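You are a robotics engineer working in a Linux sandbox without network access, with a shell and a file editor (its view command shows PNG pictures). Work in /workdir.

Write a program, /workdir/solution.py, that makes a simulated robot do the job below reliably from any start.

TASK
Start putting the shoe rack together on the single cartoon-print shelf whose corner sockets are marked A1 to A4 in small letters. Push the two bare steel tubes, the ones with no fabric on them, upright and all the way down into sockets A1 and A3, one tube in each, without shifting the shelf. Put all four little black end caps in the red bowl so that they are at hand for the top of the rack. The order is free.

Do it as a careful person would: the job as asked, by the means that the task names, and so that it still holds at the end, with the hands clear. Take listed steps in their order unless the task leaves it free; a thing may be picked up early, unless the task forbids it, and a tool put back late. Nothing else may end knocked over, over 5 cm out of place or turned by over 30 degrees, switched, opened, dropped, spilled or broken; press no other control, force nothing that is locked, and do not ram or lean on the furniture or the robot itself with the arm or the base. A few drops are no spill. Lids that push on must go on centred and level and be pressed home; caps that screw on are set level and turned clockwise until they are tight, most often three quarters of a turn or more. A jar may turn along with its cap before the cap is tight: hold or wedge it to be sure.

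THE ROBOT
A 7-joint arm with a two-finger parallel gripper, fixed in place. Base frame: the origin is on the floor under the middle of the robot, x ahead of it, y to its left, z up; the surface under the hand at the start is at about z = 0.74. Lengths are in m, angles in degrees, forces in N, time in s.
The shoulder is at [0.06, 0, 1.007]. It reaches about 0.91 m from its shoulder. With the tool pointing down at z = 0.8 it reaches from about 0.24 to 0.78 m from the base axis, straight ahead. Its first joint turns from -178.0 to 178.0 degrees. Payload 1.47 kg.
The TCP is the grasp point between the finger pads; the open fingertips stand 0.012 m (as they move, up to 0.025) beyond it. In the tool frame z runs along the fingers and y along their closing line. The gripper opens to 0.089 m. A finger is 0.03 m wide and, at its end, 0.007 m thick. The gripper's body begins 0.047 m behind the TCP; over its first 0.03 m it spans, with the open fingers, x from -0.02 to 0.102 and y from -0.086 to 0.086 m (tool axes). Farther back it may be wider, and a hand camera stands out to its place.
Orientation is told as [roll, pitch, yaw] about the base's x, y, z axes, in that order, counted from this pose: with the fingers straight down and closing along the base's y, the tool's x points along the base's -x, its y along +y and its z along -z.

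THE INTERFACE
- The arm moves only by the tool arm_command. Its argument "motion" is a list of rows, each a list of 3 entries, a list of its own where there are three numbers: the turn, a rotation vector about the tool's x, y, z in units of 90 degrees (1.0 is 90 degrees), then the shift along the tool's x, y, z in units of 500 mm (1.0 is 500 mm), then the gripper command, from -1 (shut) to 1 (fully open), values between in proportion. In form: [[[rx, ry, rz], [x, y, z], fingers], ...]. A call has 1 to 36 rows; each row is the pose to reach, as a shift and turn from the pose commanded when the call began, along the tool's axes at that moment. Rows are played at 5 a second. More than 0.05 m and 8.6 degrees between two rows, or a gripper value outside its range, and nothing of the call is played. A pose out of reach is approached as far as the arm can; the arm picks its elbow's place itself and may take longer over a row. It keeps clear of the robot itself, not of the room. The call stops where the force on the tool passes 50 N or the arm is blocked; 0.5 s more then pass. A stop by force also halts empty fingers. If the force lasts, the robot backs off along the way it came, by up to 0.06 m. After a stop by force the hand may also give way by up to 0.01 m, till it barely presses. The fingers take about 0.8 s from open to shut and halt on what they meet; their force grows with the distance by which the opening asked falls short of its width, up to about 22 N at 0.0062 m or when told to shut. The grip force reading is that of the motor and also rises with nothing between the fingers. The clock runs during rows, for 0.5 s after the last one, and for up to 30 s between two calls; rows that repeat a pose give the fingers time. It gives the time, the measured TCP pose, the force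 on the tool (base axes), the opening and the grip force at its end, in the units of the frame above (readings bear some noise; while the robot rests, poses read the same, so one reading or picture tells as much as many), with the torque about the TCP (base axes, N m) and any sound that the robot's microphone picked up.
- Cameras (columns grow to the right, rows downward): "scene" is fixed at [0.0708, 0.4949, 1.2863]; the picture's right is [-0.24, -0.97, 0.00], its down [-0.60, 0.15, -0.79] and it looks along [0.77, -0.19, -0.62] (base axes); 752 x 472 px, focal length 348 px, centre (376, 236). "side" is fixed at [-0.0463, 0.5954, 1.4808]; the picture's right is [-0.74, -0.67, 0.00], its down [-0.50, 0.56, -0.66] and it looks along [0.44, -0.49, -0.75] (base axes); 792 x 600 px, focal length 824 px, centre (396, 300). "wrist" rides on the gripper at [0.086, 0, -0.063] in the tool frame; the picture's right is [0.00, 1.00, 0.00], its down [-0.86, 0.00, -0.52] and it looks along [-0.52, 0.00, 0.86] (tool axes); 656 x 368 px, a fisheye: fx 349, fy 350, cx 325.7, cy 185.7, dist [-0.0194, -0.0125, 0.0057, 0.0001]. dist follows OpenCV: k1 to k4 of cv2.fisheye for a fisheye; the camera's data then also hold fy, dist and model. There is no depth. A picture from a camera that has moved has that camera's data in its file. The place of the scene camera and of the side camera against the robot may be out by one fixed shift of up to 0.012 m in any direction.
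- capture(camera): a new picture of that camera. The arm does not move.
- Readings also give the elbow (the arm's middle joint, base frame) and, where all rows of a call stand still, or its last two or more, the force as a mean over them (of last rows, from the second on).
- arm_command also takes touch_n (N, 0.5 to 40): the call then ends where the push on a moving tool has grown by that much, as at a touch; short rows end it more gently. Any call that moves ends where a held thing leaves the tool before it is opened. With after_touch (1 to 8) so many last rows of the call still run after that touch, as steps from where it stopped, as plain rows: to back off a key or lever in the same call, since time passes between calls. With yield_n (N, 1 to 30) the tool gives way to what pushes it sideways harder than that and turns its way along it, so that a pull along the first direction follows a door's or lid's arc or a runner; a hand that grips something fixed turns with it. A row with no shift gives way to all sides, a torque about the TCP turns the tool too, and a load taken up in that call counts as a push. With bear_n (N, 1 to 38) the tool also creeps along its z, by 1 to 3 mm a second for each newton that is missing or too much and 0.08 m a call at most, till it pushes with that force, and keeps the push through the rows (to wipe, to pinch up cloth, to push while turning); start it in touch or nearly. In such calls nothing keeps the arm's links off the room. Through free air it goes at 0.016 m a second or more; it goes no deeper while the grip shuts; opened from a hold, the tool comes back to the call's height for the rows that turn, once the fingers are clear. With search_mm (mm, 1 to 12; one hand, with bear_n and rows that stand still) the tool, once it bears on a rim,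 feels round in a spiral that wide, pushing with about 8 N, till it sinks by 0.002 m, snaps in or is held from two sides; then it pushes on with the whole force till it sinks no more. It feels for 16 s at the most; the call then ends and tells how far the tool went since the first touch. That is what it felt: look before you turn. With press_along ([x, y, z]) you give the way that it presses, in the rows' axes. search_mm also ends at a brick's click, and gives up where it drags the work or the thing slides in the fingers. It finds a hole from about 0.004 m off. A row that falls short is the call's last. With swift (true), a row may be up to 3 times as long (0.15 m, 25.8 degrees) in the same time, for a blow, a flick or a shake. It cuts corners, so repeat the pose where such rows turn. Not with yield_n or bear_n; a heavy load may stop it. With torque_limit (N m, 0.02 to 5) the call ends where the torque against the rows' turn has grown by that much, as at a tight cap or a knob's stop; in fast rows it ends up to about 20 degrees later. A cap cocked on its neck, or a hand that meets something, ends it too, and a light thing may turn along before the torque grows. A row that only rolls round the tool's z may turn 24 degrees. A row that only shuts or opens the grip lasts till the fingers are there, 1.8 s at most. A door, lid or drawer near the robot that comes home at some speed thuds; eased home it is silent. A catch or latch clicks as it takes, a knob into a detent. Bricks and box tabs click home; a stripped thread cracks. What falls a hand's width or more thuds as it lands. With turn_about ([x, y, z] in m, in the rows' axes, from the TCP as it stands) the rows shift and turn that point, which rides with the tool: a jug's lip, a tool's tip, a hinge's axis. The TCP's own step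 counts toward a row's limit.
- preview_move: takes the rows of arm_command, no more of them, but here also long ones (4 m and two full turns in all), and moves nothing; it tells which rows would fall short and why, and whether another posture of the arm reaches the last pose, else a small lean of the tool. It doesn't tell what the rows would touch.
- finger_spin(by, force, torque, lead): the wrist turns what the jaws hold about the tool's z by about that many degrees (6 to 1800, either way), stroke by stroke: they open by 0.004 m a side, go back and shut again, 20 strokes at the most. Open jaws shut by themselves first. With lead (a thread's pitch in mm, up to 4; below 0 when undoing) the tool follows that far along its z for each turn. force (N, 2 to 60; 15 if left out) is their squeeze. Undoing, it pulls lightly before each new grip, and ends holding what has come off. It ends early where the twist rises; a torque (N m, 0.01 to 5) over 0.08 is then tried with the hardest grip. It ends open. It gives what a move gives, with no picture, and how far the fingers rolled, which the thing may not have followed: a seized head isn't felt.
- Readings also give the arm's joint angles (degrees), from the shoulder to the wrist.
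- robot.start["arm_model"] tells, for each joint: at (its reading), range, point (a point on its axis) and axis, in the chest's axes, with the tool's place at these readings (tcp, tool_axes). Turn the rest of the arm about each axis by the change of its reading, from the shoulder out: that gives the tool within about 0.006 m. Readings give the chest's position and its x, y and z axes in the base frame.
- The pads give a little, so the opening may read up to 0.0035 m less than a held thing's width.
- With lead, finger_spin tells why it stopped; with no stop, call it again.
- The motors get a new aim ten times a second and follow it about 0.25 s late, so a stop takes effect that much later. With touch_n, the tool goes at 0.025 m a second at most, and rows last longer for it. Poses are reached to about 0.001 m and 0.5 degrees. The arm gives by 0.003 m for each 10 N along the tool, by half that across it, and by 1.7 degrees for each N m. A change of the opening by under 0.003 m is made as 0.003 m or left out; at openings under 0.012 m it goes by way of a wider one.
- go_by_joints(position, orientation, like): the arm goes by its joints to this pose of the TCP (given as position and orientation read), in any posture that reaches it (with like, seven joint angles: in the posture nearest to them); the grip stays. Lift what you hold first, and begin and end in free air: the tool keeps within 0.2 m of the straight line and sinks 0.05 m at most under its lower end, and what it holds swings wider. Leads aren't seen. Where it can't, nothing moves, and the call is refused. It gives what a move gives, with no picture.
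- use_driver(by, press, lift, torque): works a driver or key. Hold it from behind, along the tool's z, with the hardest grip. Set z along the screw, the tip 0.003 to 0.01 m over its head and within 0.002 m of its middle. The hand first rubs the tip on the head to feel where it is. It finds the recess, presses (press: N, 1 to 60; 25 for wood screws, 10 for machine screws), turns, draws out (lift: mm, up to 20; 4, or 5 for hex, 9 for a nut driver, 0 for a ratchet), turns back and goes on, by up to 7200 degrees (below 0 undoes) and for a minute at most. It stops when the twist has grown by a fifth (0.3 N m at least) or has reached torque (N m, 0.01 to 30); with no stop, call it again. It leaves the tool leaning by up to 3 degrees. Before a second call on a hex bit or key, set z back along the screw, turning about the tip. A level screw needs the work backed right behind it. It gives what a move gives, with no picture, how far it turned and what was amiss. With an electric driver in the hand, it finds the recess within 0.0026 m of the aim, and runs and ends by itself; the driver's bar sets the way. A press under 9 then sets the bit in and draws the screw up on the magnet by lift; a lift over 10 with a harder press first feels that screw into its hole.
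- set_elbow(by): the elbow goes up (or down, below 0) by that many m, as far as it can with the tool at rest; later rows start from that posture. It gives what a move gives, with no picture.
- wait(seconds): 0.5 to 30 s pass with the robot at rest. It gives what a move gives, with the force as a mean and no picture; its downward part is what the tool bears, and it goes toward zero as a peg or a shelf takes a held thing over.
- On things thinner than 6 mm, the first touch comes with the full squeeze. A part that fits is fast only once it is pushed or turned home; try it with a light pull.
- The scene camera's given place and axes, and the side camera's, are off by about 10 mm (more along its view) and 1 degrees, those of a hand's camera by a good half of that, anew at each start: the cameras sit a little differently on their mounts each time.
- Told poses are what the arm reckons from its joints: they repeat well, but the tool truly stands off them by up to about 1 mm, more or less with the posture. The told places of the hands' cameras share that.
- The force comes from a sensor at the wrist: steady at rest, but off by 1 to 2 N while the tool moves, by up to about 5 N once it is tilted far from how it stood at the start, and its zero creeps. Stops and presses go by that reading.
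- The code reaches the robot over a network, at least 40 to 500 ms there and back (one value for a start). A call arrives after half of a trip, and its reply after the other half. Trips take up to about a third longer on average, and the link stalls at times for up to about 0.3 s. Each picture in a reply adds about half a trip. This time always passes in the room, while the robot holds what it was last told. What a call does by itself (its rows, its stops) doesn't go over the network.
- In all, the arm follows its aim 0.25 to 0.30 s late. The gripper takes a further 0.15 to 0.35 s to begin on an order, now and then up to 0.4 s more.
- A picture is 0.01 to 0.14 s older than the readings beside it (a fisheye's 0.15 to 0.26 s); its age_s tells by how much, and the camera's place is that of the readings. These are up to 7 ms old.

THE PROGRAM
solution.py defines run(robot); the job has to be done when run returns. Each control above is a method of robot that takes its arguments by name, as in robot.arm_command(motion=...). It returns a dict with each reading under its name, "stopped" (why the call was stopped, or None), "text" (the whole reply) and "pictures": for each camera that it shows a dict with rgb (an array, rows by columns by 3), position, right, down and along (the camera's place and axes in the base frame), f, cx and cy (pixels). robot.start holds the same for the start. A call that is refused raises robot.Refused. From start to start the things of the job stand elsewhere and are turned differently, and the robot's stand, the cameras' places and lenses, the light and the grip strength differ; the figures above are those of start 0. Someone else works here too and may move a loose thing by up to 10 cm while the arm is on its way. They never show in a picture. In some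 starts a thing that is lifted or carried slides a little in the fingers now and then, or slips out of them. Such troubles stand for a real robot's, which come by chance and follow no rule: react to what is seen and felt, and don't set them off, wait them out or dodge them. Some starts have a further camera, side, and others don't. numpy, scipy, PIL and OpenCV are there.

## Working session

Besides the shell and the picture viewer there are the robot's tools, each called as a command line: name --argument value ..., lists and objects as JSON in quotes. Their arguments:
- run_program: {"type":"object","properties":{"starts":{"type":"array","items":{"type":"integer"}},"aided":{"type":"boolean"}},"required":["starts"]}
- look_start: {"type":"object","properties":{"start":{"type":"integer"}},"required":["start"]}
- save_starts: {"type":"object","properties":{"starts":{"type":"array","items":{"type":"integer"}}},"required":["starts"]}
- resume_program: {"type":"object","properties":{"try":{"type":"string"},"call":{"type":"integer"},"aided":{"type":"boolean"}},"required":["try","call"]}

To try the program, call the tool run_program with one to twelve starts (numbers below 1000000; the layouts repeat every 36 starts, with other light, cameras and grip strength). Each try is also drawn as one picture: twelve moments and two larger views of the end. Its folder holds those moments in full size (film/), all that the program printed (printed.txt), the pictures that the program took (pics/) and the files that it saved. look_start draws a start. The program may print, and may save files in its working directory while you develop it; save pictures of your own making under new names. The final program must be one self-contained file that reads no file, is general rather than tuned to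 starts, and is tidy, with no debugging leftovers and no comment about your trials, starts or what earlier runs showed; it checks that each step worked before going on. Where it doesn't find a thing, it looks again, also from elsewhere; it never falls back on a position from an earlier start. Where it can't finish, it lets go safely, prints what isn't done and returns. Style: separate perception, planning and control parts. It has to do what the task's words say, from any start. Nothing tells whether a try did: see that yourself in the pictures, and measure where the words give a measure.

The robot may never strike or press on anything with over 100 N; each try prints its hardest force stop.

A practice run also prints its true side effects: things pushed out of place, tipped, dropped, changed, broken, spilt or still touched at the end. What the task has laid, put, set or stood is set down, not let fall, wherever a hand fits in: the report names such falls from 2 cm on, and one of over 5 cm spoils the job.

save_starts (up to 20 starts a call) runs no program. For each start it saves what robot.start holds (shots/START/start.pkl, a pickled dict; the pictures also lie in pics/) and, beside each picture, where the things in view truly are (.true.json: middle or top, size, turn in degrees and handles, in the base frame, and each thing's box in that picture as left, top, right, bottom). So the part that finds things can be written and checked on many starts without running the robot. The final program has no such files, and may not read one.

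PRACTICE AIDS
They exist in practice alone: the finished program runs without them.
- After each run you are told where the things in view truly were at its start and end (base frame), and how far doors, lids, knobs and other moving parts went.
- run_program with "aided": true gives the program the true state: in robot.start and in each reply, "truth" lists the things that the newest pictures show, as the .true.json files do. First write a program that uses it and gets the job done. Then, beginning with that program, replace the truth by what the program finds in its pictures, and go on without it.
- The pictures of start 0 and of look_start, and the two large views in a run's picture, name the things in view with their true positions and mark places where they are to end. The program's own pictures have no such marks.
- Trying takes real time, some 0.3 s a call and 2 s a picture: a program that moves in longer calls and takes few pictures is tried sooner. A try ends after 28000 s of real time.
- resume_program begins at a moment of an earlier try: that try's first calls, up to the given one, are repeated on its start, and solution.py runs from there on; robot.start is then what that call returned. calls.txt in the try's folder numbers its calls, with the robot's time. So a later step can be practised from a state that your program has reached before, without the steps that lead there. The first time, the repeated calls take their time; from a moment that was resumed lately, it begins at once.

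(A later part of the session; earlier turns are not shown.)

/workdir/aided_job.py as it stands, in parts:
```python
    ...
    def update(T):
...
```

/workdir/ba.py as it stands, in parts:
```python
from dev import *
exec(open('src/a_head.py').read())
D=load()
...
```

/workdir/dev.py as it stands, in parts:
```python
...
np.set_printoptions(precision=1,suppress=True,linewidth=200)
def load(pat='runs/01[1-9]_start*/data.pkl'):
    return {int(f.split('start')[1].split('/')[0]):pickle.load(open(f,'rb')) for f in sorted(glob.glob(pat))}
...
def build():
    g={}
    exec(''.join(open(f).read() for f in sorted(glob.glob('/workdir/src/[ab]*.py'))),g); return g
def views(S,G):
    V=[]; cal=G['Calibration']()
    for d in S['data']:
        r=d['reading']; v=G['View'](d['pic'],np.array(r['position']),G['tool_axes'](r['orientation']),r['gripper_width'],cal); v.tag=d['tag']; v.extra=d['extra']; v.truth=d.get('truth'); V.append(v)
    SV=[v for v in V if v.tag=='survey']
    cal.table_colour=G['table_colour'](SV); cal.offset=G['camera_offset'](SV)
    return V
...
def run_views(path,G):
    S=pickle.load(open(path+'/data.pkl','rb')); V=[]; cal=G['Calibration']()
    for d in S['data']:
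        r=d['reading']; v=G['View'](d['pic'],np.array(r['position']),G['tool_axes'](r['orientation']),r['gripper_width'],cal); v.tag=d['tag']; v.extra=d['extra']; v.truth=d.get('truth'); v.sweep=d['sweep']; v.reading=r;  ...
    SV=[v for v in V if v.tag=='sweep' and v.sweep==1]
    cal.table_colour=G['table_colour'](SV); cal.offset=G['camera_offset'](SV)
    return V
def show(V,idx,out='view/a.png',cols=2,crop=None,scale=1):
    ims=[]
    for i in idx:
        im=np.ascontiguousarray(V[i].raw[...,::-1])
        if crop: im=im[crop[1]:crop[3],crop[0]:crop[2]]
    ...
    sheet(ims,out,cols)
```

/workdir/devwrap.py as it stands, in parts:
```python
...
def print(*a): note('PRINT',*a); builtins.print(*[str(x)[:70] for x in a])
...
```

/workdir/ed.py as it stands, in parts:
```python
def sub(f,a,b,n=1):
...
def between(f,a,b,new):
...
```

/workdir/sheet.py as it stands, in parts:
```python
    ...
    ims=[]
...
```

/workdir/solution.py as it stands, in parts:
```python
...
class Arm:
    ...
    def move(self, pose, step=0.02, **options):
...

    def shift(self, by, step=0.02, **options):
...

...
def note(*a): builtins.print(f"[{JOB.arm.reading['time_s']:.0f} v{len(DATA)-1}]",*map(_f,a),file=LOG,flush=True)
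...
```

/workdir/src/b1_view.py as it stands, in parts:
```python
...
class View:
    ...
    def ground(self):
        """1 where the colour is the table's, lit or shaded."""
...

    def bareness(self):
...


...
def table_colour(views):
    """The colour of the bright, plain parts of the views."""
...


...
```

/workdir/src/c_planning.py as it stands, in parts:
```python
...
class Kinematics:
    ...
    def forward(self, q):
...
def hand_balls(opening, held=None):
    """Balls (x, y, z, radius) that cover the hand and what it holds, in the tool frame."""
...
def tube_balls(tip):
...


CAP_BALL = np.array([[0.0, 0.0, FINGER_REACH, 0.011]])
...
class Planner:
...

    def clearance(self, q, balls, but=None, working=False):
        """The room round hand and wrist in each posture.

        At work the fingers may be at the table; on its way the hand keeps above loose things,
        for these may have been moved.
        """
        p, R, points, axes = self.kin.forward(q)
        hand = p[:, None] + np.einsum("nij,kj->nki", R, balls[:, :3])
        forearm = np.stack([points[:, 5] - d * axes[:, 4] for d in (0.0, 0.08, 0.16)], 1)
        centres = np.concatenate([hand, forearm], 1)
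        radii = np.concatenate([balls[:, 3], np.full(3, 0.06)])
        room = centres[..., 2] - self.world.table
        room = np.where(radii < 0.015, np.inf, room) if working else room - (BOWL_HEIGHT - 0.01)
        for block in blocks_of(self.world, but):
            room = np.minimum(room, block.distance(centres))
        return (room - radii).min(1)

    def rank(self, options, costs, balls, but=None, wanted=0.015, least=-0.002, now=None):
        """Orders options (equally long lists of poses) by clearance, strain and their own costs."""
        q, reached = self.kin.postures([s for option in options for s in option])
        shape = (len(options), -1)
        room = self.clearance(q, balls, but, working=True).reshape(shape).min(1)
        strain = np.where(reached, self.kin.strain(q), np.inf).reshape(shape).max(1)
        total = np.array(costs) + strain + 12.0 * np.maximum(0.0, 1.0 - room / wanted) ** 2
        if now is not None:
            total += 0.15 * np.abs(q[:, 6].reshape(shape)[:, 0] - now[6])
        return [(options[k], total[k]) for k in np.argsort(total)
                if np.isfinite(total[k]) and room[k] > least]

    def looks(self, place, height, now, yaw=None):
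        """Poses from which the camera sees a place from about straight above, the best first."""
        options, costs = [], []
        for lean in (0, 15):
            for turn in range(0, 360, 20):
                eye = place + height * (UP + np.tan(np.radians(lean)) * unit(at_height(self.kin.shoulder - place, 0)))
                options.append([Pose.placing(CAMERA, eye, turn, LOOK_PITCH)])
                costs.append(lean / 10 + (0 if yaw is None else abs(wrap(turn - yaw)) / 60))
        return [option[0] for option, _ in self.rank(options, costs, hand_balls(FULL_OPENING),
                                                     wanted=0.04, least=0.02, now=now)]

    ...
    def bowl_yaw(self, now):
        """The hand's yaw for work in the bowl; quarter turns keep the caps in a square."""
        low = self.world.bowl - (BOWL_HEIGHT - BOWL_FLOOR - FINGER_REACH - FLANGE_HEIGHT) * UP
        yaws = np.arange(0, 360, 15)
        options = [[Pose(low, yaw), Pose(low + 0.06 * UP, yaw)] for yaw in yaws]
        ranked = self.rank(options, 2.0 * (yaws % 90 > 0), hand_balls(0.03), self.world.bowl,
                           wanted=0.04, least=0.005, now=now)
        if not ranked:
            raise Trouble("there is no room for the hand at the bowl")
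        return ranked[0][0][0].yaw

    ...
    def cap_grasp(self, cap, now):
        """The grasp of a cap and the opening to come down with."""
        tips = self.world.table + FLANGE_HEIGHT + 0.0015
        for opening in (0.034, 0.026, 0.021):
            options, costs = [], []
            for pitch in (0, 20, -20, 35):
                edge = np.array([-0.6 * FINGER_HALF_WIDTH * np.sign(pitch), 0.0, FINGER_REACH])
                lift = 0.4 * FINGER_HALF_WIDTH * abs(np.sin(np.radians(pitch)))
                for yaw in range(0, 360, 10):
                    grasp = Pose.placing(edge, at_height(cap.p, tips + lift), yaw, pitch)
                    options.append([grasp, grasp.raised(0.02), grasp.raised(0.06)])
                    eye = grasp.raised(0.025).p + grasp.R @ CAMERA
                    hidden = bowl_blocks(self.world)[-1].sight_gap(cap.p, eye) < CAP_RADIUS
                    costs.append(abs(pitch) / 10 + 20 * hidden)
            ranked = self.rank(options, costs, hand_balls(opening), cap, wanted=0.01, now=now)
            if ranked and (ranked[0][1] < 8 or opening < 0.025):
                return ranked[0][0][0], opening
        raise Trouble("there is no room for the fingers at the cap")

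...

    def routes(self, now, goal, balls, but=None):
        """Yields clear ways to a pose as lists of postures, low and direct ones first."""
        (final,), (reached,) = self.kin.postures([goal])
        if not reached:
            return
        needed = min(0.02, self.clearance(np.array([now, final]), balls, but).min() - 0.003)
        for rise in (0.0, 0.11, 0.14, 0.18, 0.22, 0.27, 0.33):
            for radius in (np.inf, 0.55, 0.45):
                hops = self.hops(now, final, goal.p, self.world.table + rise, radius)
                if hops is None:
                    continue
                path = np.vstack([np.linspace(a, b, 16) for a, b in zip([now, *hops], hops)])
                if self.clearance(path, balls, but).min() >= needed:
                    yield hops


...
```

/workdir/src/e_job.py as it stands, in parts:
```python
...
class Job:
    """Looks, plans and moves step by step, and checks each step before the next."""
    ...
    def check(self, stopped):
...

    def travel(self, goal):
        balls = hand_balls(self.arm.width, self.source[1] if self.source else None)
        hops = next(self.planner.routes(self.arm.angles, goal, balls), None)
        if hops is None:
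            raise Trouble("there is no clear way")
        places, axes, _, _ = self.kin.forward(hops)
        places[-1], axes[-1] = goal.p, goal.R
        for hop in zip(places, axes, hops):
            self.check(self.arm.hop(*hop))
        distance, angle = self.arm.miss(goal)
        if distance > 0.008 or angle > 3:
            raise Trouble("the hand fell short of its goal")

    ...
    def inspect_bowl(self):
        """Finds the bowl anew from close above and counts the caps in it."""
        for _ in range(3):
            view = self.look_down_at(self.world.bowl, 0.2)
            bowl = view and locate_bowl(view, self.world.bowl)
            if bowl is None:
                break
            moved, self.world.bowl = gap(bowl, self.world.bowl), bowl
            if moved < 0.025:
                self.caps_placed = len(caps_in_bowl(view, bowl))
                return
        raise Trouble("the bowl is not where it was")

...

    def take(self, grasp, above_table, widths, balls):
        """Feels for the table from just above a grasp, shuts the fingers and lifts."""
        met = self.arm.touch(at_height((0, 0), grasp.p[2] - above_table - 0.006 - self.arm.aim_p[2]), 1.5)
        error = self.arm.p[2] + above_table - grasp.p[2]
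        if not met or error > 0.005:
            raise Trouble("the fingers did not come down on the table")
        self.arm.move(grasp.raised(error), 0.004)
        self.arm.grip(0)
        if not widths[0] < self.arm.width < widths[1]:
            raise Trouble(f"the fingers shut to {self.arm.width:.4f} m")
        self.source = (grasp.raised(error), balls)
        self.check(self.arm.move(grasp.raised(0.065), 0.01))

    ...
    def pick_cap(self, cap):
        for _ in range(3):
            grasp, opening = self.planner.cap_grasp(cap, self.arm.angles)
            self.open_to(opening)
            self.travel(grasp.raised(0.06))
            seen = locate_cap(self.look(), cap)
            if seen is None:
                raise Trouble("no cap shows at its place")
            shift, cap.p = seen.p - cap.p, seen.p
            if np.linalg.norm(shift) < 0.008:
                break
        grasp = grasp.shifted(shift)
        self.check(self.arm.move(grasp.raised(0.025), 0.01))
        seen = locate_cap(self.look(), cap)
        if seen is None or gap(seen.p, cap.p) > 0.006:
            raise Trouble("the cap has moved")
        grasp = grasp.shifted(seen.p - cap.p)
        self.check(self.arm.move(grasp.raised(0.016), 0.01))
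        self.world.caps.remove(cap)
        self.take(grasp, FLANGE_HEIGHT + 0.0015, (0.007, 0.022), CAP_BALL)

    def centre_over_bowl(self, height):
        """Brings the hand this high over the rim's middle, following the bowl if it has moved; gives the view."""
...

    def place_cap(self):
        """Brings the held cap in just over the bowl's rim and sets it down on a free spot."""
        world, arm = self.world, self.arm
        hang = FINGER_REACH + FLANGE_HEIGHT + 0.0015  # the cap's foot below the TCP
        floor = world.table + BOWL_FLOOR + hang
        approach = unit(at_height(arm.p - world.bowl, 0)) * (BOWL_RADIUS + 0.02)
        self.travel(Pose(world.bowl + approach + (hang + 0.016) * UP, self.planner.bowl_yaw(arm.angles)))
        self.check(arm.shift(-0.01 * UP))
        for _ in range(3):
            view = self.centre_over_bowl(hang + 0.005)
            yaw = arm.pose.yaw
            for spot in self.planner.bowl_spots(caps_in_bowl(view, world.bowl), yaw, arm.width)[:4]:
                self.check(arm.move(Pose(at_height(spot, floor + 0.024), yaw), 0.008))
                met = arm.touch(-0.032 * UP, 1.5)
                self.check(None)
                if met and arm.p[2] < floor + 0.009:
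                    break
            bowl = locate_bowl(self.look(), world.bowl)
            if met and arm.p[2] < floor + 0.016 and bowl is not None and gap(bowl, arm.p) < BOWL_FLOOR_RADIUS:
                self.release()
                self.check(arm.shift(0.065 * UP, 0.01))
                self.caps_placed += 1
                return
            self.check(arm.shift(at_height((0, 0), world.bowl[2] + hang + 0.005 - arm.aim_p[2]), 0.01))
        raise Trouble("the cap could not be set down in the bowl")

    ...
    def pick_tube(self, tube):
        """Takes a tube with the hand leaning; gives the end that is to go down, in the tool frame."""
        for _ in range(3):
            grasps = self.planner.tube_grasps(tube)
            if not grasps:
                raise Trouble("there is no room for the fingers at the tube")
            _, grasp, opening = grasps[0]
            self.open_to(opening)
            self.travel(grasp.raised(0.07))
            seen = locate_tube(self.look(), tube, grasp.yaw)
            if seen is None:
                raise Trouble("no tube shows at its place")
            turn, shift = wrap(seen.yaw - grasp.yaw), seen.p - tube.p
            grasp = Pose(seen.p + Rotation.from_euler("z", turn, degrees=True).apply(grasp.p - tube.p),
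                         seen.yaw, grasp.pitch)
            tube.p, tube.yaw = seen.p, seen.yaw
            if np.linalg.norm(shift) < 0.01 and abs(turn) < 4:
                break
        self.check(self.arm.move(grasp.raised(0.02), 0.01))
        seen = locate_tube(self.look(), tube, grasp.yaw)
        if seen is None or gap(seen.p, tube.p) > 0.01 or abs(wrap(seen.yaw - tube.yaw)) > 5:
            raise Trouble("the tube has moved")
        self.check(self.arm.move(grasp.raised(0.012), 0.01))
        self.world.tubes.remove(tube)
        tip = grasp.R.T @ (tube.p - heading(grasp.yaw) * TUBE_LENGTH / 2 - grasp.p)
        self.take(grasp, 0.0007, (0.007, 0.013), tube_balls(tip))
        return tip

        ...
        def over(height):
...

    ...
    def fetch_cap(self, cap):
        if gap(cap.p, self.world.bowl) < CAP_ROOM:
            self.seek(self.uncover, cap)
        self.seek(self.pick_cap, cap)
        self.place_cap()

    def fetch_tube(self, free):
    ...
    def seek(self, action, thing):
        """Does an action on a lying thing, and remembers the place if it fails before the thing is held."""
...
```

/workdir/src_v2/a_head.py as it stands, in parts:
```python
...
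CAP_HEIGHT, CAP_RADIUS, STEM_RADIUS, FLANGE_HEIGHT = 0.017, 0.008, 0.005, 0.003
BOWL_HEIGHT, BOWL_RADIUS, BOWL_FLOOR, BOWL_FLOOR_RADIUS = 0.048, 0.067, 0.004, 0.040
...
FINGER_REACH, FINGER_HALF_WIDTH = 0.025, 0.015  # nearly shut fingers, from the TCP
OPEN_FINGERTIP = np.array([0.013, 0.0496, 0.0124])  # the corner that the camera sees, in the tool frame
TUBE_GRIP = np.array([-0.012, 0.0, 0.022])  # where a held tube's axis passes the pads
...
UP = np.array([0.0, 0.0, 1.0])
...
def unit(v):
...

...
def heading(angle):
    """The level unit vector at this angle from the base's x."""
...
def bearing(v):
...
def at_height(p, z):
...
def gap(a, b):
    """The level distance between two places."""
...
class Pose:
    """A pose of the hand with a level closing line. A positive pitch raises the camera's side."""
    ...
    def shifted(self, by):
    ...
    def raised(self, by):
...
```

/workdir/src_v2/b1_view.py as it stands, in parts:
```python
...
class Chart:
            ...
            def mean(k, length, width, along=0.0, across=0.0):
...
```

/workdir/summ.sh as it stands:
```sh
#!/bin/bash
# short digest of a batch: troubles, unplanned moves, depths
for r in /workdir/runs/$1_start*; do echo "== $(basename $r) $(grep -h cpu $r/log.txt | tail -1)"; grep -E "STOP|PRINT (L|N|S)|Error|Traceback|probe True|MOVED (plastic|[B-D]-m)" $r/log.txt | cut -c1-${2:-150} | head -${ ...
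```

```bash
cd /workdir; cat > t_shift.py <<'E'
from dev import *
G=build(); globals().update(G)
rows=[]
for path in sorted(glob.glob('runs/02[3457]_start*')+glob.glob('runs/02[89]_start*')+glob.glob('runs/03*_start*')):
    V=run_views(path,G); over={}
    for i,v in enumerate(V):
        if 'locate_socket' not in v.extra: continue
        p=v.extra['locate_socket'][-1][1][1]
        T=[t for t in v.truth if 'socket' in t['name']]
        if not T: continue
        t=min(T,key=lambda t:gap(t['top'],p)); e=(p-t['top'])[:2]
        if v.tag=='read_corner': over[t['name']]=e; continue
        if 'point_at_level' not in V[i-1].extra: continue
        tip=V[i-1].extra['point_at_level'][-1][1]
        after=[u['top'] for w in V[i+1:] for u in w.truth if u['name']==t['name']]
        other=[u['centre'] for w in V[i+1:] for u in w.truth if 'short' in u['name'] and gap(u['centre'],t['top'])<.01]
        if not after: continue
        yaw=v.reading['orientation'][2]; A=np.array([heading(yaw),heading(yaw+90)])[:,:2]
        rows.append(np.r_[A@e,A@(np.array(after[0])-t['top'])[:2],A@over.get(t['name'],[0,0]),tip[1]]*1e3)
R=np.array(rows); np.set_printoptions(precision=2); print(len(R)); print('e_along e_lat s_along s_lat o_along o_lat tipy'); print(R.mean(0)); print(R.std(0)); print(np.corrcoef(R.T)); print(R[np.argsort(-np.hypot(R[:,2],R[:,3]))[:8]])
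E
python3 t_shift.py
```

```text
53
e_along e_lat s_along s_lat o_along o_lat tipy
[-1.06  0.17 -0.73  0.35 -0.07 -0.03 -0.12]
[1.54 1.23 1.28 0.95 1.16 1.41 1.01]
[[ 1.    0.06  0.74 -0.02 -0.11 -0.42  0.1 ]
 [ 0.06  1.    0.07  0.35 -0.04  0.17  0.61]
 [ 0.74  0.07  1.    0.16 -0.08 -0.11  0.02]
 [-0.02  0.35  0.16  1.   -0.08  0.28 -0.23]
 [-0.11 -0.04 -0.08 -0.08  1.    0.06 -0.12]
 [-0.42  0.17 -0.11  0.28  0.06  1.   -0.13]
 [ 0.1   0.61  0.02 -0.23 -0.12 -0.13  1.  ]]
[[-2.61  0.65 -3.75 -1.39  1.35 -0.23  0.96]
 [-3.21  1.3  -3.1   0.63 -0.94  1.03  0.23]
 [-1.98 -2.37 -3.   -0.99  0.12 -1.78 -1.04]
 [-2.62  1.77 -1.5   2.6   0.47  1.82 -0.23]
 [-3.46  0.68 -2.73  0.74 -0.41  1.39  0.04]
 [-1.32 -2.41 -2.73  0.73 -0.21 -0.73 -0.64]
 [-3.89  1.33 -2.73  0.75 -1.56  3.7  -0.08]
 [-2.    0.96 -2.    1.    0.7  -1.34 -0.23]]
```

```bash
cd /workdir; cat > t_slip.py <<'E'
from dev import *
import re
G=build(); globals().update(G)
for path in sorted(glob.glob('runs/0[1-9]*_start*')):
    try: L=open(path+'/log.txt').read()
    except: continue
    M=re.findall(r'\[\d+ v(\d+)\] STOP call \d+ (\w+).*held thing[^\[]*\[([^\]]*)\]',L)
    if not M: continue
    try: S=pickle.load(open(path+'/data.pkl','rb'))['data']
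    except: continue
    for i,call,p in M:
        i=int(i); p=np.array(p.split(),float)/1e3; src=np.array(S[i]['reading']['position'])
        caps=lambda ds:{tuple(t['centre']):t for d in ds for t in d['truth'] or [] if 'end cap' in t['name']}
        j=i+1
        before=caps(S[:i+1]); after=caps(S[j:j+8])
        new=[t for c,t in after.items() if all(np.linalg.norm(np.subtract(c,b))>.002 for b in before)]
        print(path[5:],call,'lift %.0f'%((p[2]-.769)*1e3),'carried %.0f'%(gap(p,src)*1e3),'lands',[(round(gap(t['centre'],p)*1e3),t['tilt']) for t in new])
E
python3 t_slip.py
```

```text
023_start2 go_by_joints lift 66 carried 322 lands [(22, 108)]
024_start11 go_by_joints lift 65 carried 138 lands [(159, 108)]
024_start12 go_by_joints lift 64 carried 216 lands [(116, 0)]
024_start16 arm_command lift 43 carried 1 lands [(12, 0)]
024_start37 go_by_joints lift 64 carried 344 lands [(43, 108)]
025_start53 arm_command lift 41 carried 2 lands []
025_start53 arm_command lift 66 carried 1 lands [(12, 108)]
025_start53 arm_command lift 53 carried 0 lands [(42, 0)]
027_start39 go_by_joints lift 66 carried 163 lands [(60, 108)]
```

```bash
cd /workdir; python3 - <<'E'
from ed import *
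between('c_planning.py','    def clearance(self','        p, R, points, axes = self.kin.forward(q)\n        hand','''    def clearance(self, q, balls, but=None, floor=None):
        """The room round hand and wrist in each posture.

        At work the fingers may be at the table. On its way the hand keeps above a floor,
        the height of the loose things, for these may have been moved.
        """
''')
sub('c_planning.py','np.where(radii < 0.015, np.inf, room) if working else room - (BOWL_HEIGHT - 0.01)','np.where(radii < 0.015, np.inf, room) if floor is None else room - floor')
sub('c_planning.py','self.clearance(q, balls, but, working=True)','self.clearance(q, balls, but)')
sub('c_planning.py','def routes(self, now, goal, balls, but=None):','def routes(self, now, goal, balls, floor):')
sub('c_planning.py','self.clearance(np.array([now, final]), balls, but)','self.clearance(np.array([now, final]), balls, floor=floor)')
sub('c_planning.py','self.clearance(path, balls, but)','self.clearance(path, balls, floor=floor)')
sub('c_planning.py','for rise in (0.0, 0.11, 0.14,','for rise in (0.0, 0.08, 0.11, 0.14,')
sub('c_planning.py','''    def looks(self, place''','''    def fits(self, pose, balls):
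        return bool(self.rank([[pose]], [0.0], balls, least=0.005))

    def looks(self, place''')
sub('e_job.py','''    def travel(self, goal):
        balls = hand_balls(self.arm.width, self.source[1] if self.source else None)
        hops = next(self.planner.routes(self.arm.angles, goal, balls), None)
''','''    def balls(self):
        return hand_balls(self.arm.width, self.source[1] if self.source else None)

    def travel(self, goal, floor=BOWL_HEIGHT - 0.01):
        hops = next(self.planner.routes(self.arm.angles, goal, self.balls(), floor), None)
''')
sub('e_job.py','def take(self, grasp, above_table, widths, balls):','def take(self, grasp, above_table, widths, balls, lift):')
sub('e_job.py','self.check(self.arm.move(grasp.raised(0.065), 0.01))','self.check(self.arm.move(grasp.raised(lift), 0.01))')
sub('e_job.py','(0.007, 0.022), CAP_BALL)','(0.007, 0.022), CAP_BALL, 2 * CAP_HEIGHT)')
sub('e_job.py','(0.007, 0.013), tube_balls(tip))','(0.007, 0.013), tube_balls(tip), 0.065)')
between('e_job.py','    def place_cap(self):','        for _ in range(3):\n            view = self.centre_over_bowl','''    def carry_cap(self):
        """Carries the held cap low over the table, and from well before the bowl just above its rim."""
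        world, arm = self.world, self.arm
        outward, yaw = unit(at_height(arm.p - world.bowl, 0)), self.planner.bowl_yaw(arm.angles)
        low = Pose(at_height(world.bowl + (BOWL_RADIUS + 0.13) * outward, arm.p[2]), yaw)
        over = Pose(world.bowl + (CAP_HANG + 0.016) * UP, yaw)
        beside = over.shifted((BOWL_RADIUS + 0.02) * outward)
        if (arm.p - low.p) @ outward > 0.03 and self.planner.fits(low, self.balls()):
            self.travel(low, CAP_HEIGHT)
        self.check(arm.shift(at_height((0, 0), over.p[2] - arm.aim_p[2]), 0.01))
        self.travel(beside if self.planner.fits(beside, self.balls()) else over)
        self.check(arm.shift(-0.01 * UP))

    def place_cap(self):
        """Sets the held cap down on a free spot of the bowl's floor."""
        world, arm = self.world, self.arm
        floor = world.table + BOWL_FLOOR + CAP_HANG
''')
sub('e_job.py','self.centre_over_bowl(hang + 0.005)','self.centre_over_bowl(CAP_HANG + 0.005)')
sub('e_job.py','world.bowl[2] + hang + 0.005','world.bowl[2] + CAP_HANG + 0.005')
sub('e_job.py','''        self.seek(self.pick_cap, cap)
''','''        self.seek(self.pick_cap, cap)
        self.carry_cap()
''')
sub('e_job.py','self.take(grasp, FLANGE_HEIGHT + 0.0015,','self.take(grasp, CAP_HANG - FINGER_REACH,')
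sub('c_planning.py','tips = self.world.table + FLANGE_HEIGHT + 0.0015','tips = self.world.table + CAP_HANG - FINGER_REACH')
sub('c_planning.py','(BOWL_HEIGHT - BOWL_FLOOR - FINGER_REACH - FLANGE_HEIGHT) * UP','(BOWL_HEIGHT - BOWL_FLOOR - CAP_HANG) * UP')
sub('a_head.py','''OPEN_FINGERTIP =''','''CAP_HANG = FINGER_REACH + FLANGE_HEIGHT + 0.0015  # a held cap's foot, from the TCP
OPEN_FINGERTIP =''')
E
./mk.sh; cat > scen_ret.py <<'E'

_survey=Job.survey
def _s(self):
    first=self.bowl_home is None
    _survey(self)
    if first:
        self.bowl_home=self.bowl_home+0.068*heading(137*self.world.bowl[1]*1000); note('HOME',self.bowl_home,self.world.bowl)
Job.survey=_s
E
cat scen_ret.py >> solution.py
```

```text
(no output)
```

run_program --starts '[44,46,48,77]' --aided true

```text
start 44: the program ran to its end; ended at 948 s after 560 calls; force stops 0; side effects: none; picture: runs/028_start44/film.png
truly, at the start (base frame, m): short steel tube middle [0.482, 0.312, 0.745], turned -160.0 degrees; socket marked A1 top [0.62, 0.084, 0.76], turned 5.0 degrees; short steel tube middle [0.327, 0.217, 0.745], turned 8.0 degrees; socket marked A3 top [0.583, 0.506, 0.76], turned 5.0 degrees; end cap middle [0.407, 0.391, 0.748], turned 147.0 degrees; plastic bowl middle [0.454, -0.048, 0.764], turned 168.0 degrees; end cap middle [0.323, 0.279, 0.748], turned -66.0 degrees; end cap middle [0.415, 0.485, 0.748], turned 176.0 degrees; end cap middle [0.356, 0.462, 0.748], turned -102.0 degrees
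truly, at the end (base frame, m): short steel tube middle [0.621, 0.085, 0.842], turned 12.0 degrees; socket marked A1 top [0.621, 0.085, 0.76], turned 5.0 degrees; short steel tube middle [0.584, 0.506, 0.842], turned -111.0 degrees; socket marked A3 top [0.584, 0.506, 0.76], turned 5.0 degrees; end cap middle [0.402, -0.08, 0.752], turned 80.0 degrees; plastic bowl middle [0.42, -0.066, 0.764], turned 161.0 degrees; end cap middle [0.431, -0.08, 0.752], turned -134.0 degrees; end cap middle [0.431, -0.055, 0.75], turned 178.0 degrees; end cap middle [0.398, -0.049, 0.752], turned 171.0 degrees
Looking again, as the cap has moved.
Looking again, as the hand fell short of its goal.
Looking again, as no tube shows at its place.
Looking again, as the move was stopped: the held thing left the tool; 
Looking again, as socket A3 has no tube and only 3 of 4 caps are in th
Looking again, as socket A3 has no tube and only 3 of 4 caps are in th
Done: the tubes stand in A1 and A3 and the caps are in the bowl.

start 46: the program ran to its end; ended at 572 s after 366 calls; force stops 0; side effects: none; picture: runs/028_start46/film.png
truly, at the start (base frame, m): short steel tube middle [0.29, 0.165, 0.745], turned -87.0 degrees; socket marked A1 top [0.62, 0.034, 0.76], turned 5.0 degrees; short steel tube middle [0.405, 0.158, 0.745], turned -31.0 degrees; socket marked A3 top [0.583, 0.456, 0.76], turned 5.0 degrees; end cap middle [0.444, 0.284, 0.748], turned 64.0 degrees; plastic bowl middle [0.398, -0.064, 0.764], turned -67.0 degrees; end cap middle [0.296, 0.333, 0.748], turned -119.0 degrees; end cap middle [0.383, 0.411, 0.748], turned 142.0 degrees; end cap middle [0.308, 0.409, 0.748], turned -154.0 degrees
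truly, at the end (base frame, m): short steel tube middle [0.618, 0.037, 0.842], turned -163.0 degrees; socket marked A1 top [0.617, 0.037, 0.76], turned 5.0 degrees; short steel tube middle [0.58, 0.458, 0.842], turned -88.0 degrees; socket marked A3 top [0.58, 0.458, 0.76], turned 5.0 degrees; end cap middle [0.405, -0.021, 0.752], turned 47.0 degrees; plastic bowl middle [0.422, -0.031, 0.764], turned -74.0 degrees; end cap middle [0.432, -0.048, 0.752], turned 174.0 degrees; end cap middle [0.403, -0.045, 0.752], turned 155.0 degrees; end cap middle [0.434, -0.019, 0.752], turned 129.0 degrees; A-marked shoe rack shelf middle [0.712, 0.257, 0.759], turned 5.0 degrees
Looking again, as the cap has moved.
Done: the tubes stand in A1 and A3 and the caps are in the bowl.

start 48: the program ran to its end; ended at 463 s after 290 calls; force stops 0; side effects: none; picture: runs/028_start48/film.png
truly, at the start (base frame, m): short steel tube middle [0.371, 0.177, 0.745], turned -131.0 degrees; socket marked A1 top [0.57, -0.016, 0.76], turned 5.0 degrees; short steel tube middle [0.465, 0.301, 0.745], turned 99.0 degrees; socket marked A3 top [0.533, 0.406, 0.76], turned 5.0 degrees; end cap middle [0.367, 0.296, 0.748], turned 170.0 degrees; plastic bowl middle [0.411, 0.015, 0.764], turned -89.0 degrees; end cap middle [0.242, 0.287, 0.748], turned 137.0 degrees; end cap middle [0.338, 0.488, 0.748], turned 152.0 degrees; end cap middle [0.298, 0.348, 0.748], turned 156.0 degrees
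truly, at the end (base frame, m): short steel tube middle [0.571, -0.016, 0.842], turned 175.0 degrees; socket marked A1 top [0.57, -0.015, 0.76], turned 5.0 degrees; short steel tube middle [0.534, 0.406, 0.842], turned 42.0 degrees; socket marked A3 top [0.534, 0.406, 0.76], turned 5.0 degrees; end cap middle [0.424, 0.05, 0.752], turned 138.0 degrees; plastic bowl middle [0.442, 0.038, 0.764], turned -92.0 degrees; end cap middle [0.453, 0.023, 0.752], turned 84.0 degrees; end cap middle [0.454, 0.049, 0.752], turned 90.0 degrees; end cap middle [0.424, 0.024, 0.752], turned 104.0 degrees; A-marked shoe rack shelf middle [0.666, 0.205, 0.759], turned 5.0 degrees
Done: the tubes stand in A1 and A3 and the caps are in the bowl.

start 77: the program ran to its end; ended at 481 s after 305 calls; force stops 0; side effects: none; picture: runs/028_start77/film.png
truly, at the start (base frame, m): short steel tube middle [0.49, 0.371, 0.745], turned 135.0 degrees; socket marked A1 top [0.697, 0.321, 0.76], turned 50.0 degrees; short steel tube middle [0.436, 0.214, 0.745], turned 72.0 degrees; socket marked A3 top [0.373, 0.593, 0.76], turned 50.0 degrees; end cap middle [0.356, 0.384, 0.748], turned -95.0 degrees; plastic bowl middle [0.594, 0.161, 0.764], turned 101.0 degrees; end cap middle [0.172, 0.349, 0.748], turned -125.0 degrees; end cap middle [0.254, 0.528, 0.748], turned 40.0 degrees; end cap middle [0.163, 0.492, 0.748], turned -19.0 degrees
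truly, at the end (base frame, m): short steel tube middle [0.699, 0.322, 0.842], turned 26.0 degrees; socket marked A1 top [0.698, 0.321, 0.76], turned 50.0 degrees; short steel tube middle [0.374, 0.593, 0.842], turned 95.0 degrees; socket marked A3 top [0.374, 0.593, 0.76], turned 50.0 degrees; end cap middle [0.611, 0.177, 0.752], turned -144.0 degrees; plastic bowl middle [0.627, 0.16, 0.764], turned 102.0 degrees; end cap middle [0.644, 0.147, 0.752], turned -174.0 degrees; end cap middle [0.615, 0.148, 0.752], turned -19.0 degrees; end cap middle [0.64, 0.179, 0.752], turned -76.0 degrees; A-marked shoe rack shelf middle [0.609, 0.545, 0.759], turned 50.0 degrees; C-marked shoe rack shelf middle [0.979, 0.413, 0.797], turned -37.0 degrees; B-marked shoe rack shelf middle [0.991, 0.404, 0.835], turned -37.0 degrees
Done: the tubes stand in A1 and A3 and the caps are in the bowl.
```

```bash
cd /workdir; ./summ.sh 028; grep -h HOME runs/028*/log.txt
```

```text
== 028_start44 [947 v97] cpu 114.8437
[187 v20] PRINT Looking again, as the cap has moved.
[258 v27] PRINT Looking again, as the hand fell short of its goal.
[420 v44] PRINT Looking again, as no tube shows at its place.
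[571 v58] STOP call 334 go_by_joints the held thing left the tool; the commanded pose is now the  [444.7  45.  833.4] [0.1, -0.2, 0.1] 0.0000 
[572 v58] PRINT Looking again, as the move was stopped: the held thing left the tool; the commanded pose is now the measured one.
[646 v66] PRINT Looking again, as socket A3 has no tube and only 3 of 4 caps are in the bowl.
[708 v74] PRINT Looking again, as socket A3 has no tube and only 3 of 4 caps are in the bowl.
[938 v95] MOVED plastic b [420. -66. 764.] call 546 arm_command [383.7 -72.1 833.5]
-0.0001 -0.0007 -0.0015 -0.0018 
== 028_start46 [572 v61] cpu 62.4727
[192 v22] PRINT Looking again, as the cap has moved.
[565 v59] MOVED plastic b [422. -31. 764.] call 360 arm_command [445.2  -6.8 833.2]
-0.0015 -0.0021 -0.0012 -0.0011 
== 028_start48 [462 v45] cpu 32.3465
[455 v43] MOVED plastic b [442.  38. 764.] call 284 arm_command [475.   52.7 833.4]
-0.0002 -0.0010 -0.0004 -0.0009 
== 028_start77 [481 v48] cpu 37.4165
[474 v46] MOVED plastic b [627. 160. 764.] call 299 arm_command [665.2 159.7 833.1]
0.0001 -0.0009 -0.0009 -0.0017 
[88 v10] HOME [387.1 -73.6 788. ] [451.4 -45.8 788. ]
[97 v12] HOME [443.1  -9.  788. ] [397.8 -62.7 788. ]
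[89 v10] HOME [465.2  55.7 788. ] [410.1  10.8 788. ]
[92 v11] HOME [657.5 149.3 788. ] [591.9 160.2 788. ]
```

```bash
cd /workdir; grep -vE "locate_socket|A1:|read_mark|touch|probe|push|top |sight_tip|point_at" runs/028_start44/log.txt | cut -c1-200 | sed -n '1,95p'
```

```text
[32 v5] camera_offset [ 4.4 -5.7  0.1]
[61 v8] locate_bowl [1.5 1.5 0. ] err [-2.6  2.2]
[61 v8] caps_in_bowl 0 
[61 v8] likeliest [(0.99, [353, 463]), (0.99, [403, 391]), (0.99, [411, 485]), (0.99, [321, 279]), (0.35, [577, -369]), (0.28, [381, 685])]
[61 v8] likeliest [(0.77, [477, 313]), (0.66, [329, 217]), (0.42, [545, 269]), (0.4, [545, 467]), (0.39, [547, 381]), (0.38, [549, 135])]
[83 v9] locate_tube 0.3527 [0.9 0.4 0. ] 0.0000 err [-4.2  1. ]
[83 v9] locate_tube 0.4366 [ 2.8 -0.4  0. ] 0.0000 err [-2.3  0.3]
[88 v10] locate_tube 0.3297 [-5.8  2.6  0. ] 0.0000 err [-3.9  2.3]
[88 v10] locate_tube 0.3987 [-3.9  0.1  0. ] 0.0000 err [-2.  -0.2]
[88 v10] HOME [387.1 -73.6 788. ] [451.4 -45.8 788. ]
[94 v11] locate_cap [0. 0. 0.] err [-2.1 -0.3]
[98 v12] locate_cap [0. 0. 0.] err [-2.1 -0.3]
[118 v13] locate_bowl [0. 0. 0.] err [-2.6  2.2]
[118 v13] caps_in_bowl 0 
[125 v14] locate_bowl [ 1.5 -1.5  0. ] err [-1.1  0.7]
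[128 v14] MOVED end cap [466. -61. 752.] call 75 arm_command [465.2 -59.8 838.4]
[138 v15] locate_cap [2. 0. 0.] err [-2.1 -0.3]
[142 v16] locate_cap [-1.  1.  0.] err [-3.1  0.7]
[162 v17] locate_bowl [0. 0. 0.] err [-2.6  2.2]
[162 v17] caps_in_bowl 1 [ 13.3 -18.2]
[169 v18] locate_bowl [-1.5 -1.5  0. ] err [-4.1  0.7]
[172 v18] MOVED end cap [438. -64. 752.] call 103 arm_command [437.1 -60.1 839.8]
[182 v19] locate_cap [ 1. -1.  0.] err [-2.1 -0.3]
[182 v19] MOVED end cap [368. 413. 748.] call 110 arm_command [353.6 462.2 795. ]
[187 v20] locate_cap None
[187 v20] PRINT Looking again, as the cap has moved.
[202 v22] camera_offset [ 4.6 -6.1  0.1]
[202 v22] likeliest [(0.61, [365, 415]), (0.25, [223, 573])]
[202 v22] likeliest [(0.13, [421, 1]), (0.11, [191, 541]), (0.11, [231, 529]), (0.06, [-213, 325]), (0.06, [-167, 299]), (0.06, [-97, 335])]
[216 v23] locate_tube None
[216 v23] locate_tube None
[224 v24] locate_tube None
[224 v24] locate_tube None
[230 v25] locate_tube None
[230 v25] locate_tube None
[240 v26] locate_tube None
[240 v26] locate_tube None
[249 v27] locate_tube None
[249 v27] locate_tube None
[258 v27] PRINT Looking again, as the hand fell short of its goal.
[275 v29] camera_offset [ 4.2 -3.6 -5.2]
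[275 v29] likeliest [(0.99, [370, 415]), (0.98, [416, 487]), (0.33, [378, 689]), (0.25, [252, 393])]
[275 v29] likeliest [(0.39, [258, 571]), (0.39, [264, 273]), (0.38, [262, 203]), (0.35, [328, 217]), (0.32, [260, 337]), (0.31, [260, 361])]
[286 v30] locate_tube None
[286 v30] locate_tube None
[292 v31] locate_tube None
[292 v31] locate_tube None
[297 v32] locate_tube 0.2409 [-3.4 -1.3  0. ] 4.5000 err [-2.1 -1.4]
[297 v32] locate_tube 0.3131 [ 0.8 -1.   0. ] 5.5000 err [ 2.1 -1. ]
[305 v33] locate_tube None
[305 v33] locate_tube None
[312 v34] locate_tube None
[312 v34] locate_tube None
[320 v35] locate_tube 0.1963 [ 8.7 -4.9  0. ] 0.0000 err [-109.   366.1]
[320 v35] locate_tube None
[330 v36] locate_tube 0.5165 [1.  5.1 0. ] 0.0000 err [3.  4.1]
[334 v37] locate_tube 0.5254 [-2.4 -1.1  0. ] 0.0000 err [0.7 3. ]
[384 v43] MOVED short ste [621.  85. 843.] call 228 arm_command [601.1  97.  861.2]
[420 v44] locate_tube None
[420 v44] PRINT Looking again, as no tube shows at its place.
[463 v50] camera_offset [ 4.3 -5.9  0.3]
[475 v51] locate_bowl [-1.5  1.5  0. ] err [-3.4  2.4]
[475 v51] caps_in_bowl 2 [ 14.7 -12.6 -14.  -16.1]
[475 v51] likeliest [(1.0, [410, 485]), (0.99, [364, 413]), (0.35, [576, -369]), (0.29, [252, 237]), (0.28, [252, 347]), (0.27, [254, 185])]
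[475 v51] likeliest [(0.76, [476, 313]), (0.42, [544, 267]), (0.41, [546, 381]), (0.41, [546, 401]), (0.41, [548, 137]), (0.38, [544, 485])]
[494 v52] locate_tube 0.4382 [ 3.4 -0.2  0. ] 0.0000 err [-2.5  0.7]
[494 v52] locate_tube 0.4097 [4.1 0.1 0. ] -1.0000 err [-1.8  1.1]
[501 v53] locate_cap [2. 0. 0.] err [-1.9 -0.1]
[505 v54] locate_cap [0. 0. 0.] err [-1.9 -0.1]
[526 v55] locate_bowl [0. 0. 0.] err [-3.4  2.4]
[526 v55] caps_in_bowl 1 [ 14.7 -17.5]
[537 v56] locate_bowl [0. 0. 0.] err [-3.4  2.4]
[540 v56] MOVED end cap [437. -34. 752.] call 316 arm_command [436.5 -32.5 838.3]
[550 v57] locate_cap [3. 0. 0.] err [-1.9 -0.1]
[555 v58] locate_cap [-1.  0.  0.] err [-2.9 -0.1]
[571 v58] MOVED end cap [445.  73. 746.] call 334 go_by_joints [444.7  45.  833.4]
[571 v58] STOP call 334 go_by_joints the held thing left the tool; the commanded pose is now the  [444.7  45.  833.4] [0.1, -0.2, 0.1] 0.0000 
[572 v58] PRINT Looking again, as the move was stopped: the held thing left the tool; the commanded pose is now the measured one.
[589 v60] camera_offset [ 4.7 -6.2  0.1]
[589 v60] likeliest [(0.26, [223, 574])]
[589 v60] likeliest [(0.1, [233, 300]), (0.08, [227, 542]), (0.08, [231, 526]), (0.08, [423, 0]), (0.06, [-281, 324]), (0.06, [-293, 386])]
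[602 v61] locate_tube None
[602 v61] locate_tube None
[608 v62] locate_tube None
[608 v62] locate_tube None
[619 v63] locate_tube None
[619 v63] locate_tube None
[632 v64] locate_tube None
[632 v64] locate_tube None
[640 v65] locate_tube None
[640 v65] locate_tube None
[646 v66] locate_tube None
[646 v66] locate_tube None
[646 v66] PRINT Looking again, as socket A3 has no tube and only 3 of 4 caps are in the bowl.
[662 v68] camera_offset [ 4.8 -4.2 -3.4]
```

```bash
cd /workdir; python3 -c "
from dev import *
G=build(); globals().update(G)
V=run_views('runs/028_start44',G)
print([(i,v.sweep) for i,v in enumerate(V) if v.tag=='sweep'])
for i in [0,1,2,3,4,5,21,22,28,29,45]: print(i,V[i].bareness().mean(),V[i].ground().mean(),table_colour([V[i]]))
print(V[0].calibration)
show(V,[0,1,21,22,28,29],'view/a.png',2)
"; grep -n "fell short" -B3 runs/028_start44/log.txt | cut -c1-200
```

```text
[(0, 1), (1, 1), (2, 1), (3, 1), (4, 1), (5, 1), (21, 2), (22, 2), (28, 3), (29, 3), (45, 4), (46, 4), (47, 4), (48, 4), (49, 4), (50, 4), (59, 5), (60, 5), (67, 6), (68, 6), (75, 7), (76, 7), (77, 7), (78, 7), (79, 7), (80, 7)]
0 0.26911584 0.32209933 [201. 200. 186.]
1 0.5170878 0.60748863 [192. 191. 178.]
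2 0.53951705 0.6566411 [216. 218. 204.]
3 0.4690913 0.59915113 [236. 237. 219.]
4 0.5339644 0.6457341 [209. 209. 194.]
5 0.13868065 0.17213188 [150. 131. 111.]
21 0.174157 0.2133884 [184. 178. 166.]
22 0.11362448 0.13975607 [138. 112.  91.]
28 0.30536452 0.36017576 [199. 199. 185.]
29 0.12228693 0.1482077 [136. 117.  98.]
45 0.27192554 0.3215759 [201. 200. 186.]
Calibration(offset=array([ 0., -0.,  0.]), table_colour=array([206., 205., 190.]))
47-[240 v26] locate_tube None
48-[249 v27] locate_tube None
49-[249 v27] locate_tube None
50:[258 v27] PRINT Looking again, as the hand fell short of its goal.
```

View /workdir/view/a.png

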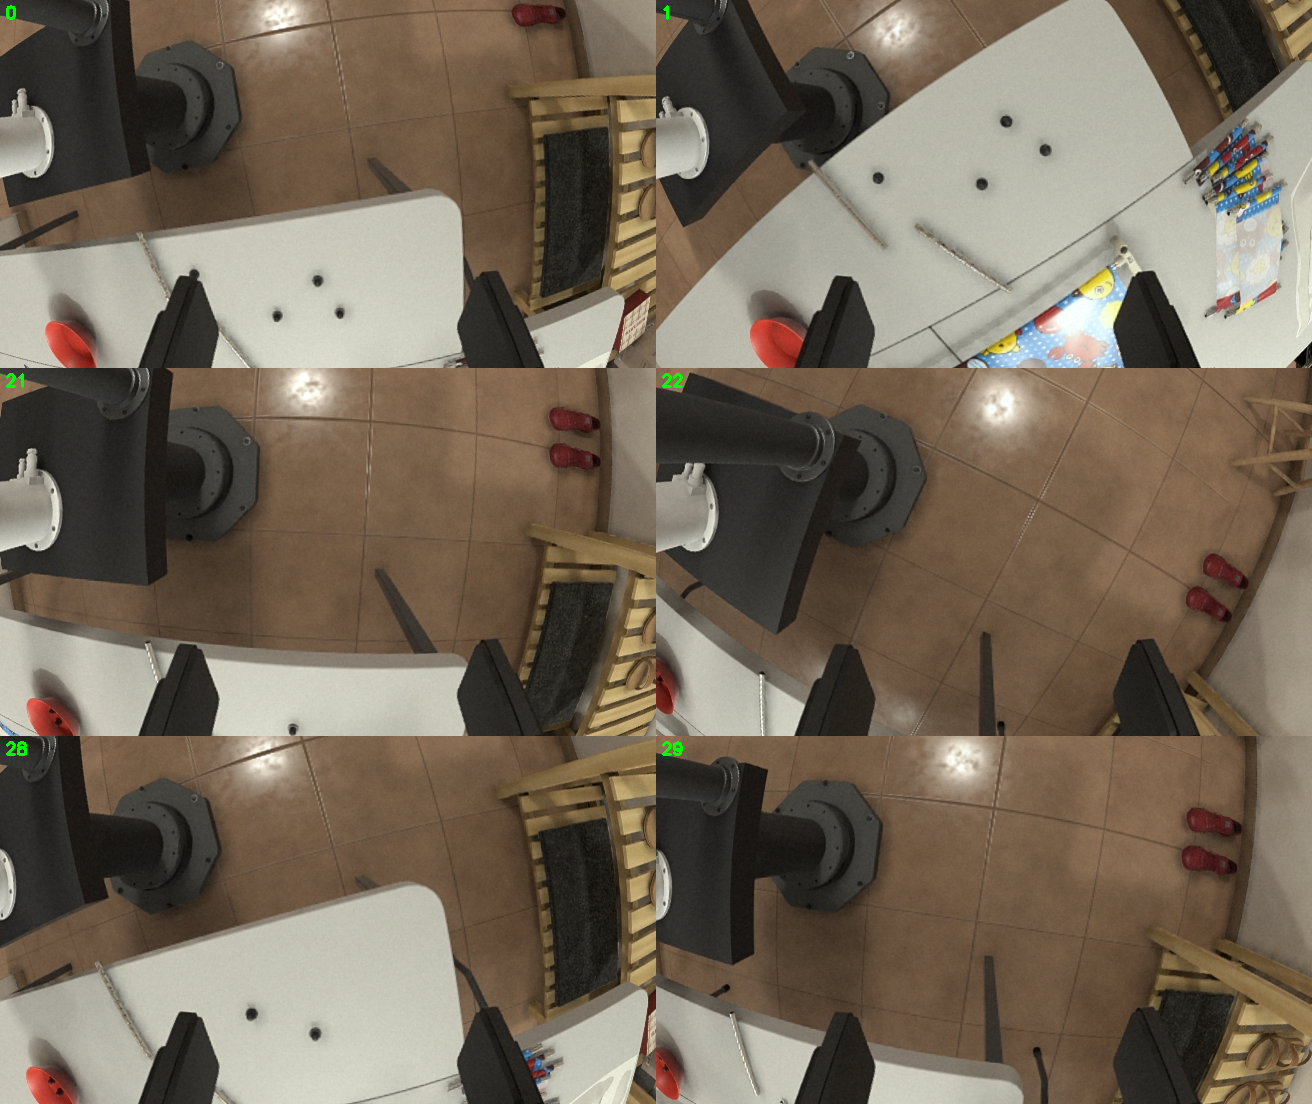

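```bash
cd /workdir; python3 -c "
from dev import *
G=build(); globals().update(G)
seen=set()
for f in sorted(glob.glob('runs/0[12]*_start*/data.pkl')):
    n=int(f.split('start')[1].split('/')[0])
    if n in seen: continue
    S=pickle.load(open(f,'rb'))
    if 'position' not in S['start']: continue
    seen.add(n); p=np.array(S['start']['position']); 
    print(n,n%36,p*1e3,round(bearing(p-[.06,0,0])),[round(bearing(np.array(d['pic']['position'])-[.06,0,0])) for d in S['data'] if d['tag']=='sweep' and d.get('sweep')==1],end=' | ')
"
```

```text
0 0 [ 349.9  200.2 1106. ] 35 [] | 1 1 [ 461.9   98.4 1108.7] 14 [] | 11 11 [248.3 331.  999.6] 60 [] | 13 13 [ 457.1   23.8 1068.3] 3 [] | 2 2 [ 387.4   61.7 1085.3] 11 [] | 5 5 [ 371.6   72.7 1088.8] 13 [] | 6 6 [ 233.4  412.7 1065.6] 67 [] | 9 9 [ 372.5  121.2 1091.3] 21 [] | 3 3 [ 361.4  154.5 1004.4] 27 [27, 3, -21, -45, -69, 51, 75, 99] | 38 2 [ 435.8   17.4 1039. ] 3 [3, -21, -45, -69, -93, 27, 50, 75, 98] | 41 5 [ 376.5  224.6 1089.9] 35 [35, 11, -13, -37, 59, 83, 107] | 4 4 [ 381.7   88.  1067.7] 15 [16, -9, -32, -57, -81, 39, 63, 87] | 7 7 [ 384.   258.2 1063.3] 39 [39, 15, -9, -34, -57, 63, 87] | 8 8 [ 373.2  118.  1063.5] 21 [21, -3, -27, -51, -75, 45, 69, 93] | 10 10 [ 390.   -38.3 1046.4] -7 [-6, -30, -54, -79, -103, 17, 41, 65, 89] | 12 12 [ 171.5  490.4 1076.5] 77 [77, 53, 29, 5, -19, 101] | 14 14 [ 333.7  167.4 1088.2] 31 [32, 8, -16, -40, -64, 55, 80] | 15 15 [ 401.7  109.2 1081.6] 18 [18, -6, -30, -54, -78, 41, 65, 90] | 16 16 [ 264.1  418.4 1023.3] 64 [64, 40, 16, -8, -32, 88] | 17 17 [ 335.7  287.2 1015.4] 46 [46, 22, -2, -26, -50, 70, 94] | 37 1 [ 366.1  139.  1097.4] 24 [24, 1, -23, 48, 72, 96, 120] | 52 16 [ 418.   198.7 1034.2] 29 [29, 5, -19, -43, -67, 53, 77, 101] | 53 17 [ 435.5   35.1 1096.4] 5 [5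, -19, -43, -66, -90, 29, 53, 77, 101] | 36 0 [ 202.8  339.  1000.5] 67 [67, 43, 19, -5, -29, 91, 115] | 44 8 [ 122.   405.1 1059.9] 81 [81, 58, 34, 10, -15, 105] | 45 9 [ 351.4  153.3 1013.5] 28 [28, 4, -20, -44, -68, 52, 76, 100] | 49 13 [ 389.4  250.1 1109.3] 37 [37, 14, -11, -35, -59, 61, 85] | 73 1 [ 453.7   91.2 1021.7] 13 [13, -11, -35, 37, 61, 85, 109] | 89 17 [ 185.   497.8 1084.7] 76 [76, 52, 28, 4, -20, 100] | 39 3 [ 121.5  336.1 1064.3] 80 [80, 56, 32, 8, -16, 104] | 40 4 [ 251.3  259.2 1030.6] 54 [53, 30, 6, -18, -42, 77, 101] | 42 6 [ 462.7   65.4 1086.2] 9 [9, -15, -39, -63, -87, 33, 57, 81, 105] | 43 7 [ 209.6  319.1 1106.3] 65 [65, 41, 17, -7, -31, 89] | 47 11 [ 466.2   85.7 1093.8] 12 [12, -12, -36, -60, -84, 36, 60, 84, 108] | 46 10 [ 438.   -43.9 1049.5] -7 [-7, -31, -55, -79, 17, 41, 65, 89] | 48 12 [ 151.9  327.2 1100.6] 74 [74, 51, 26, 2, -22, 98] | 77 5 [ 451.2  102.7 1003.4] 15 [15, -9, -33, 39, 62, 86, 111] | 
```

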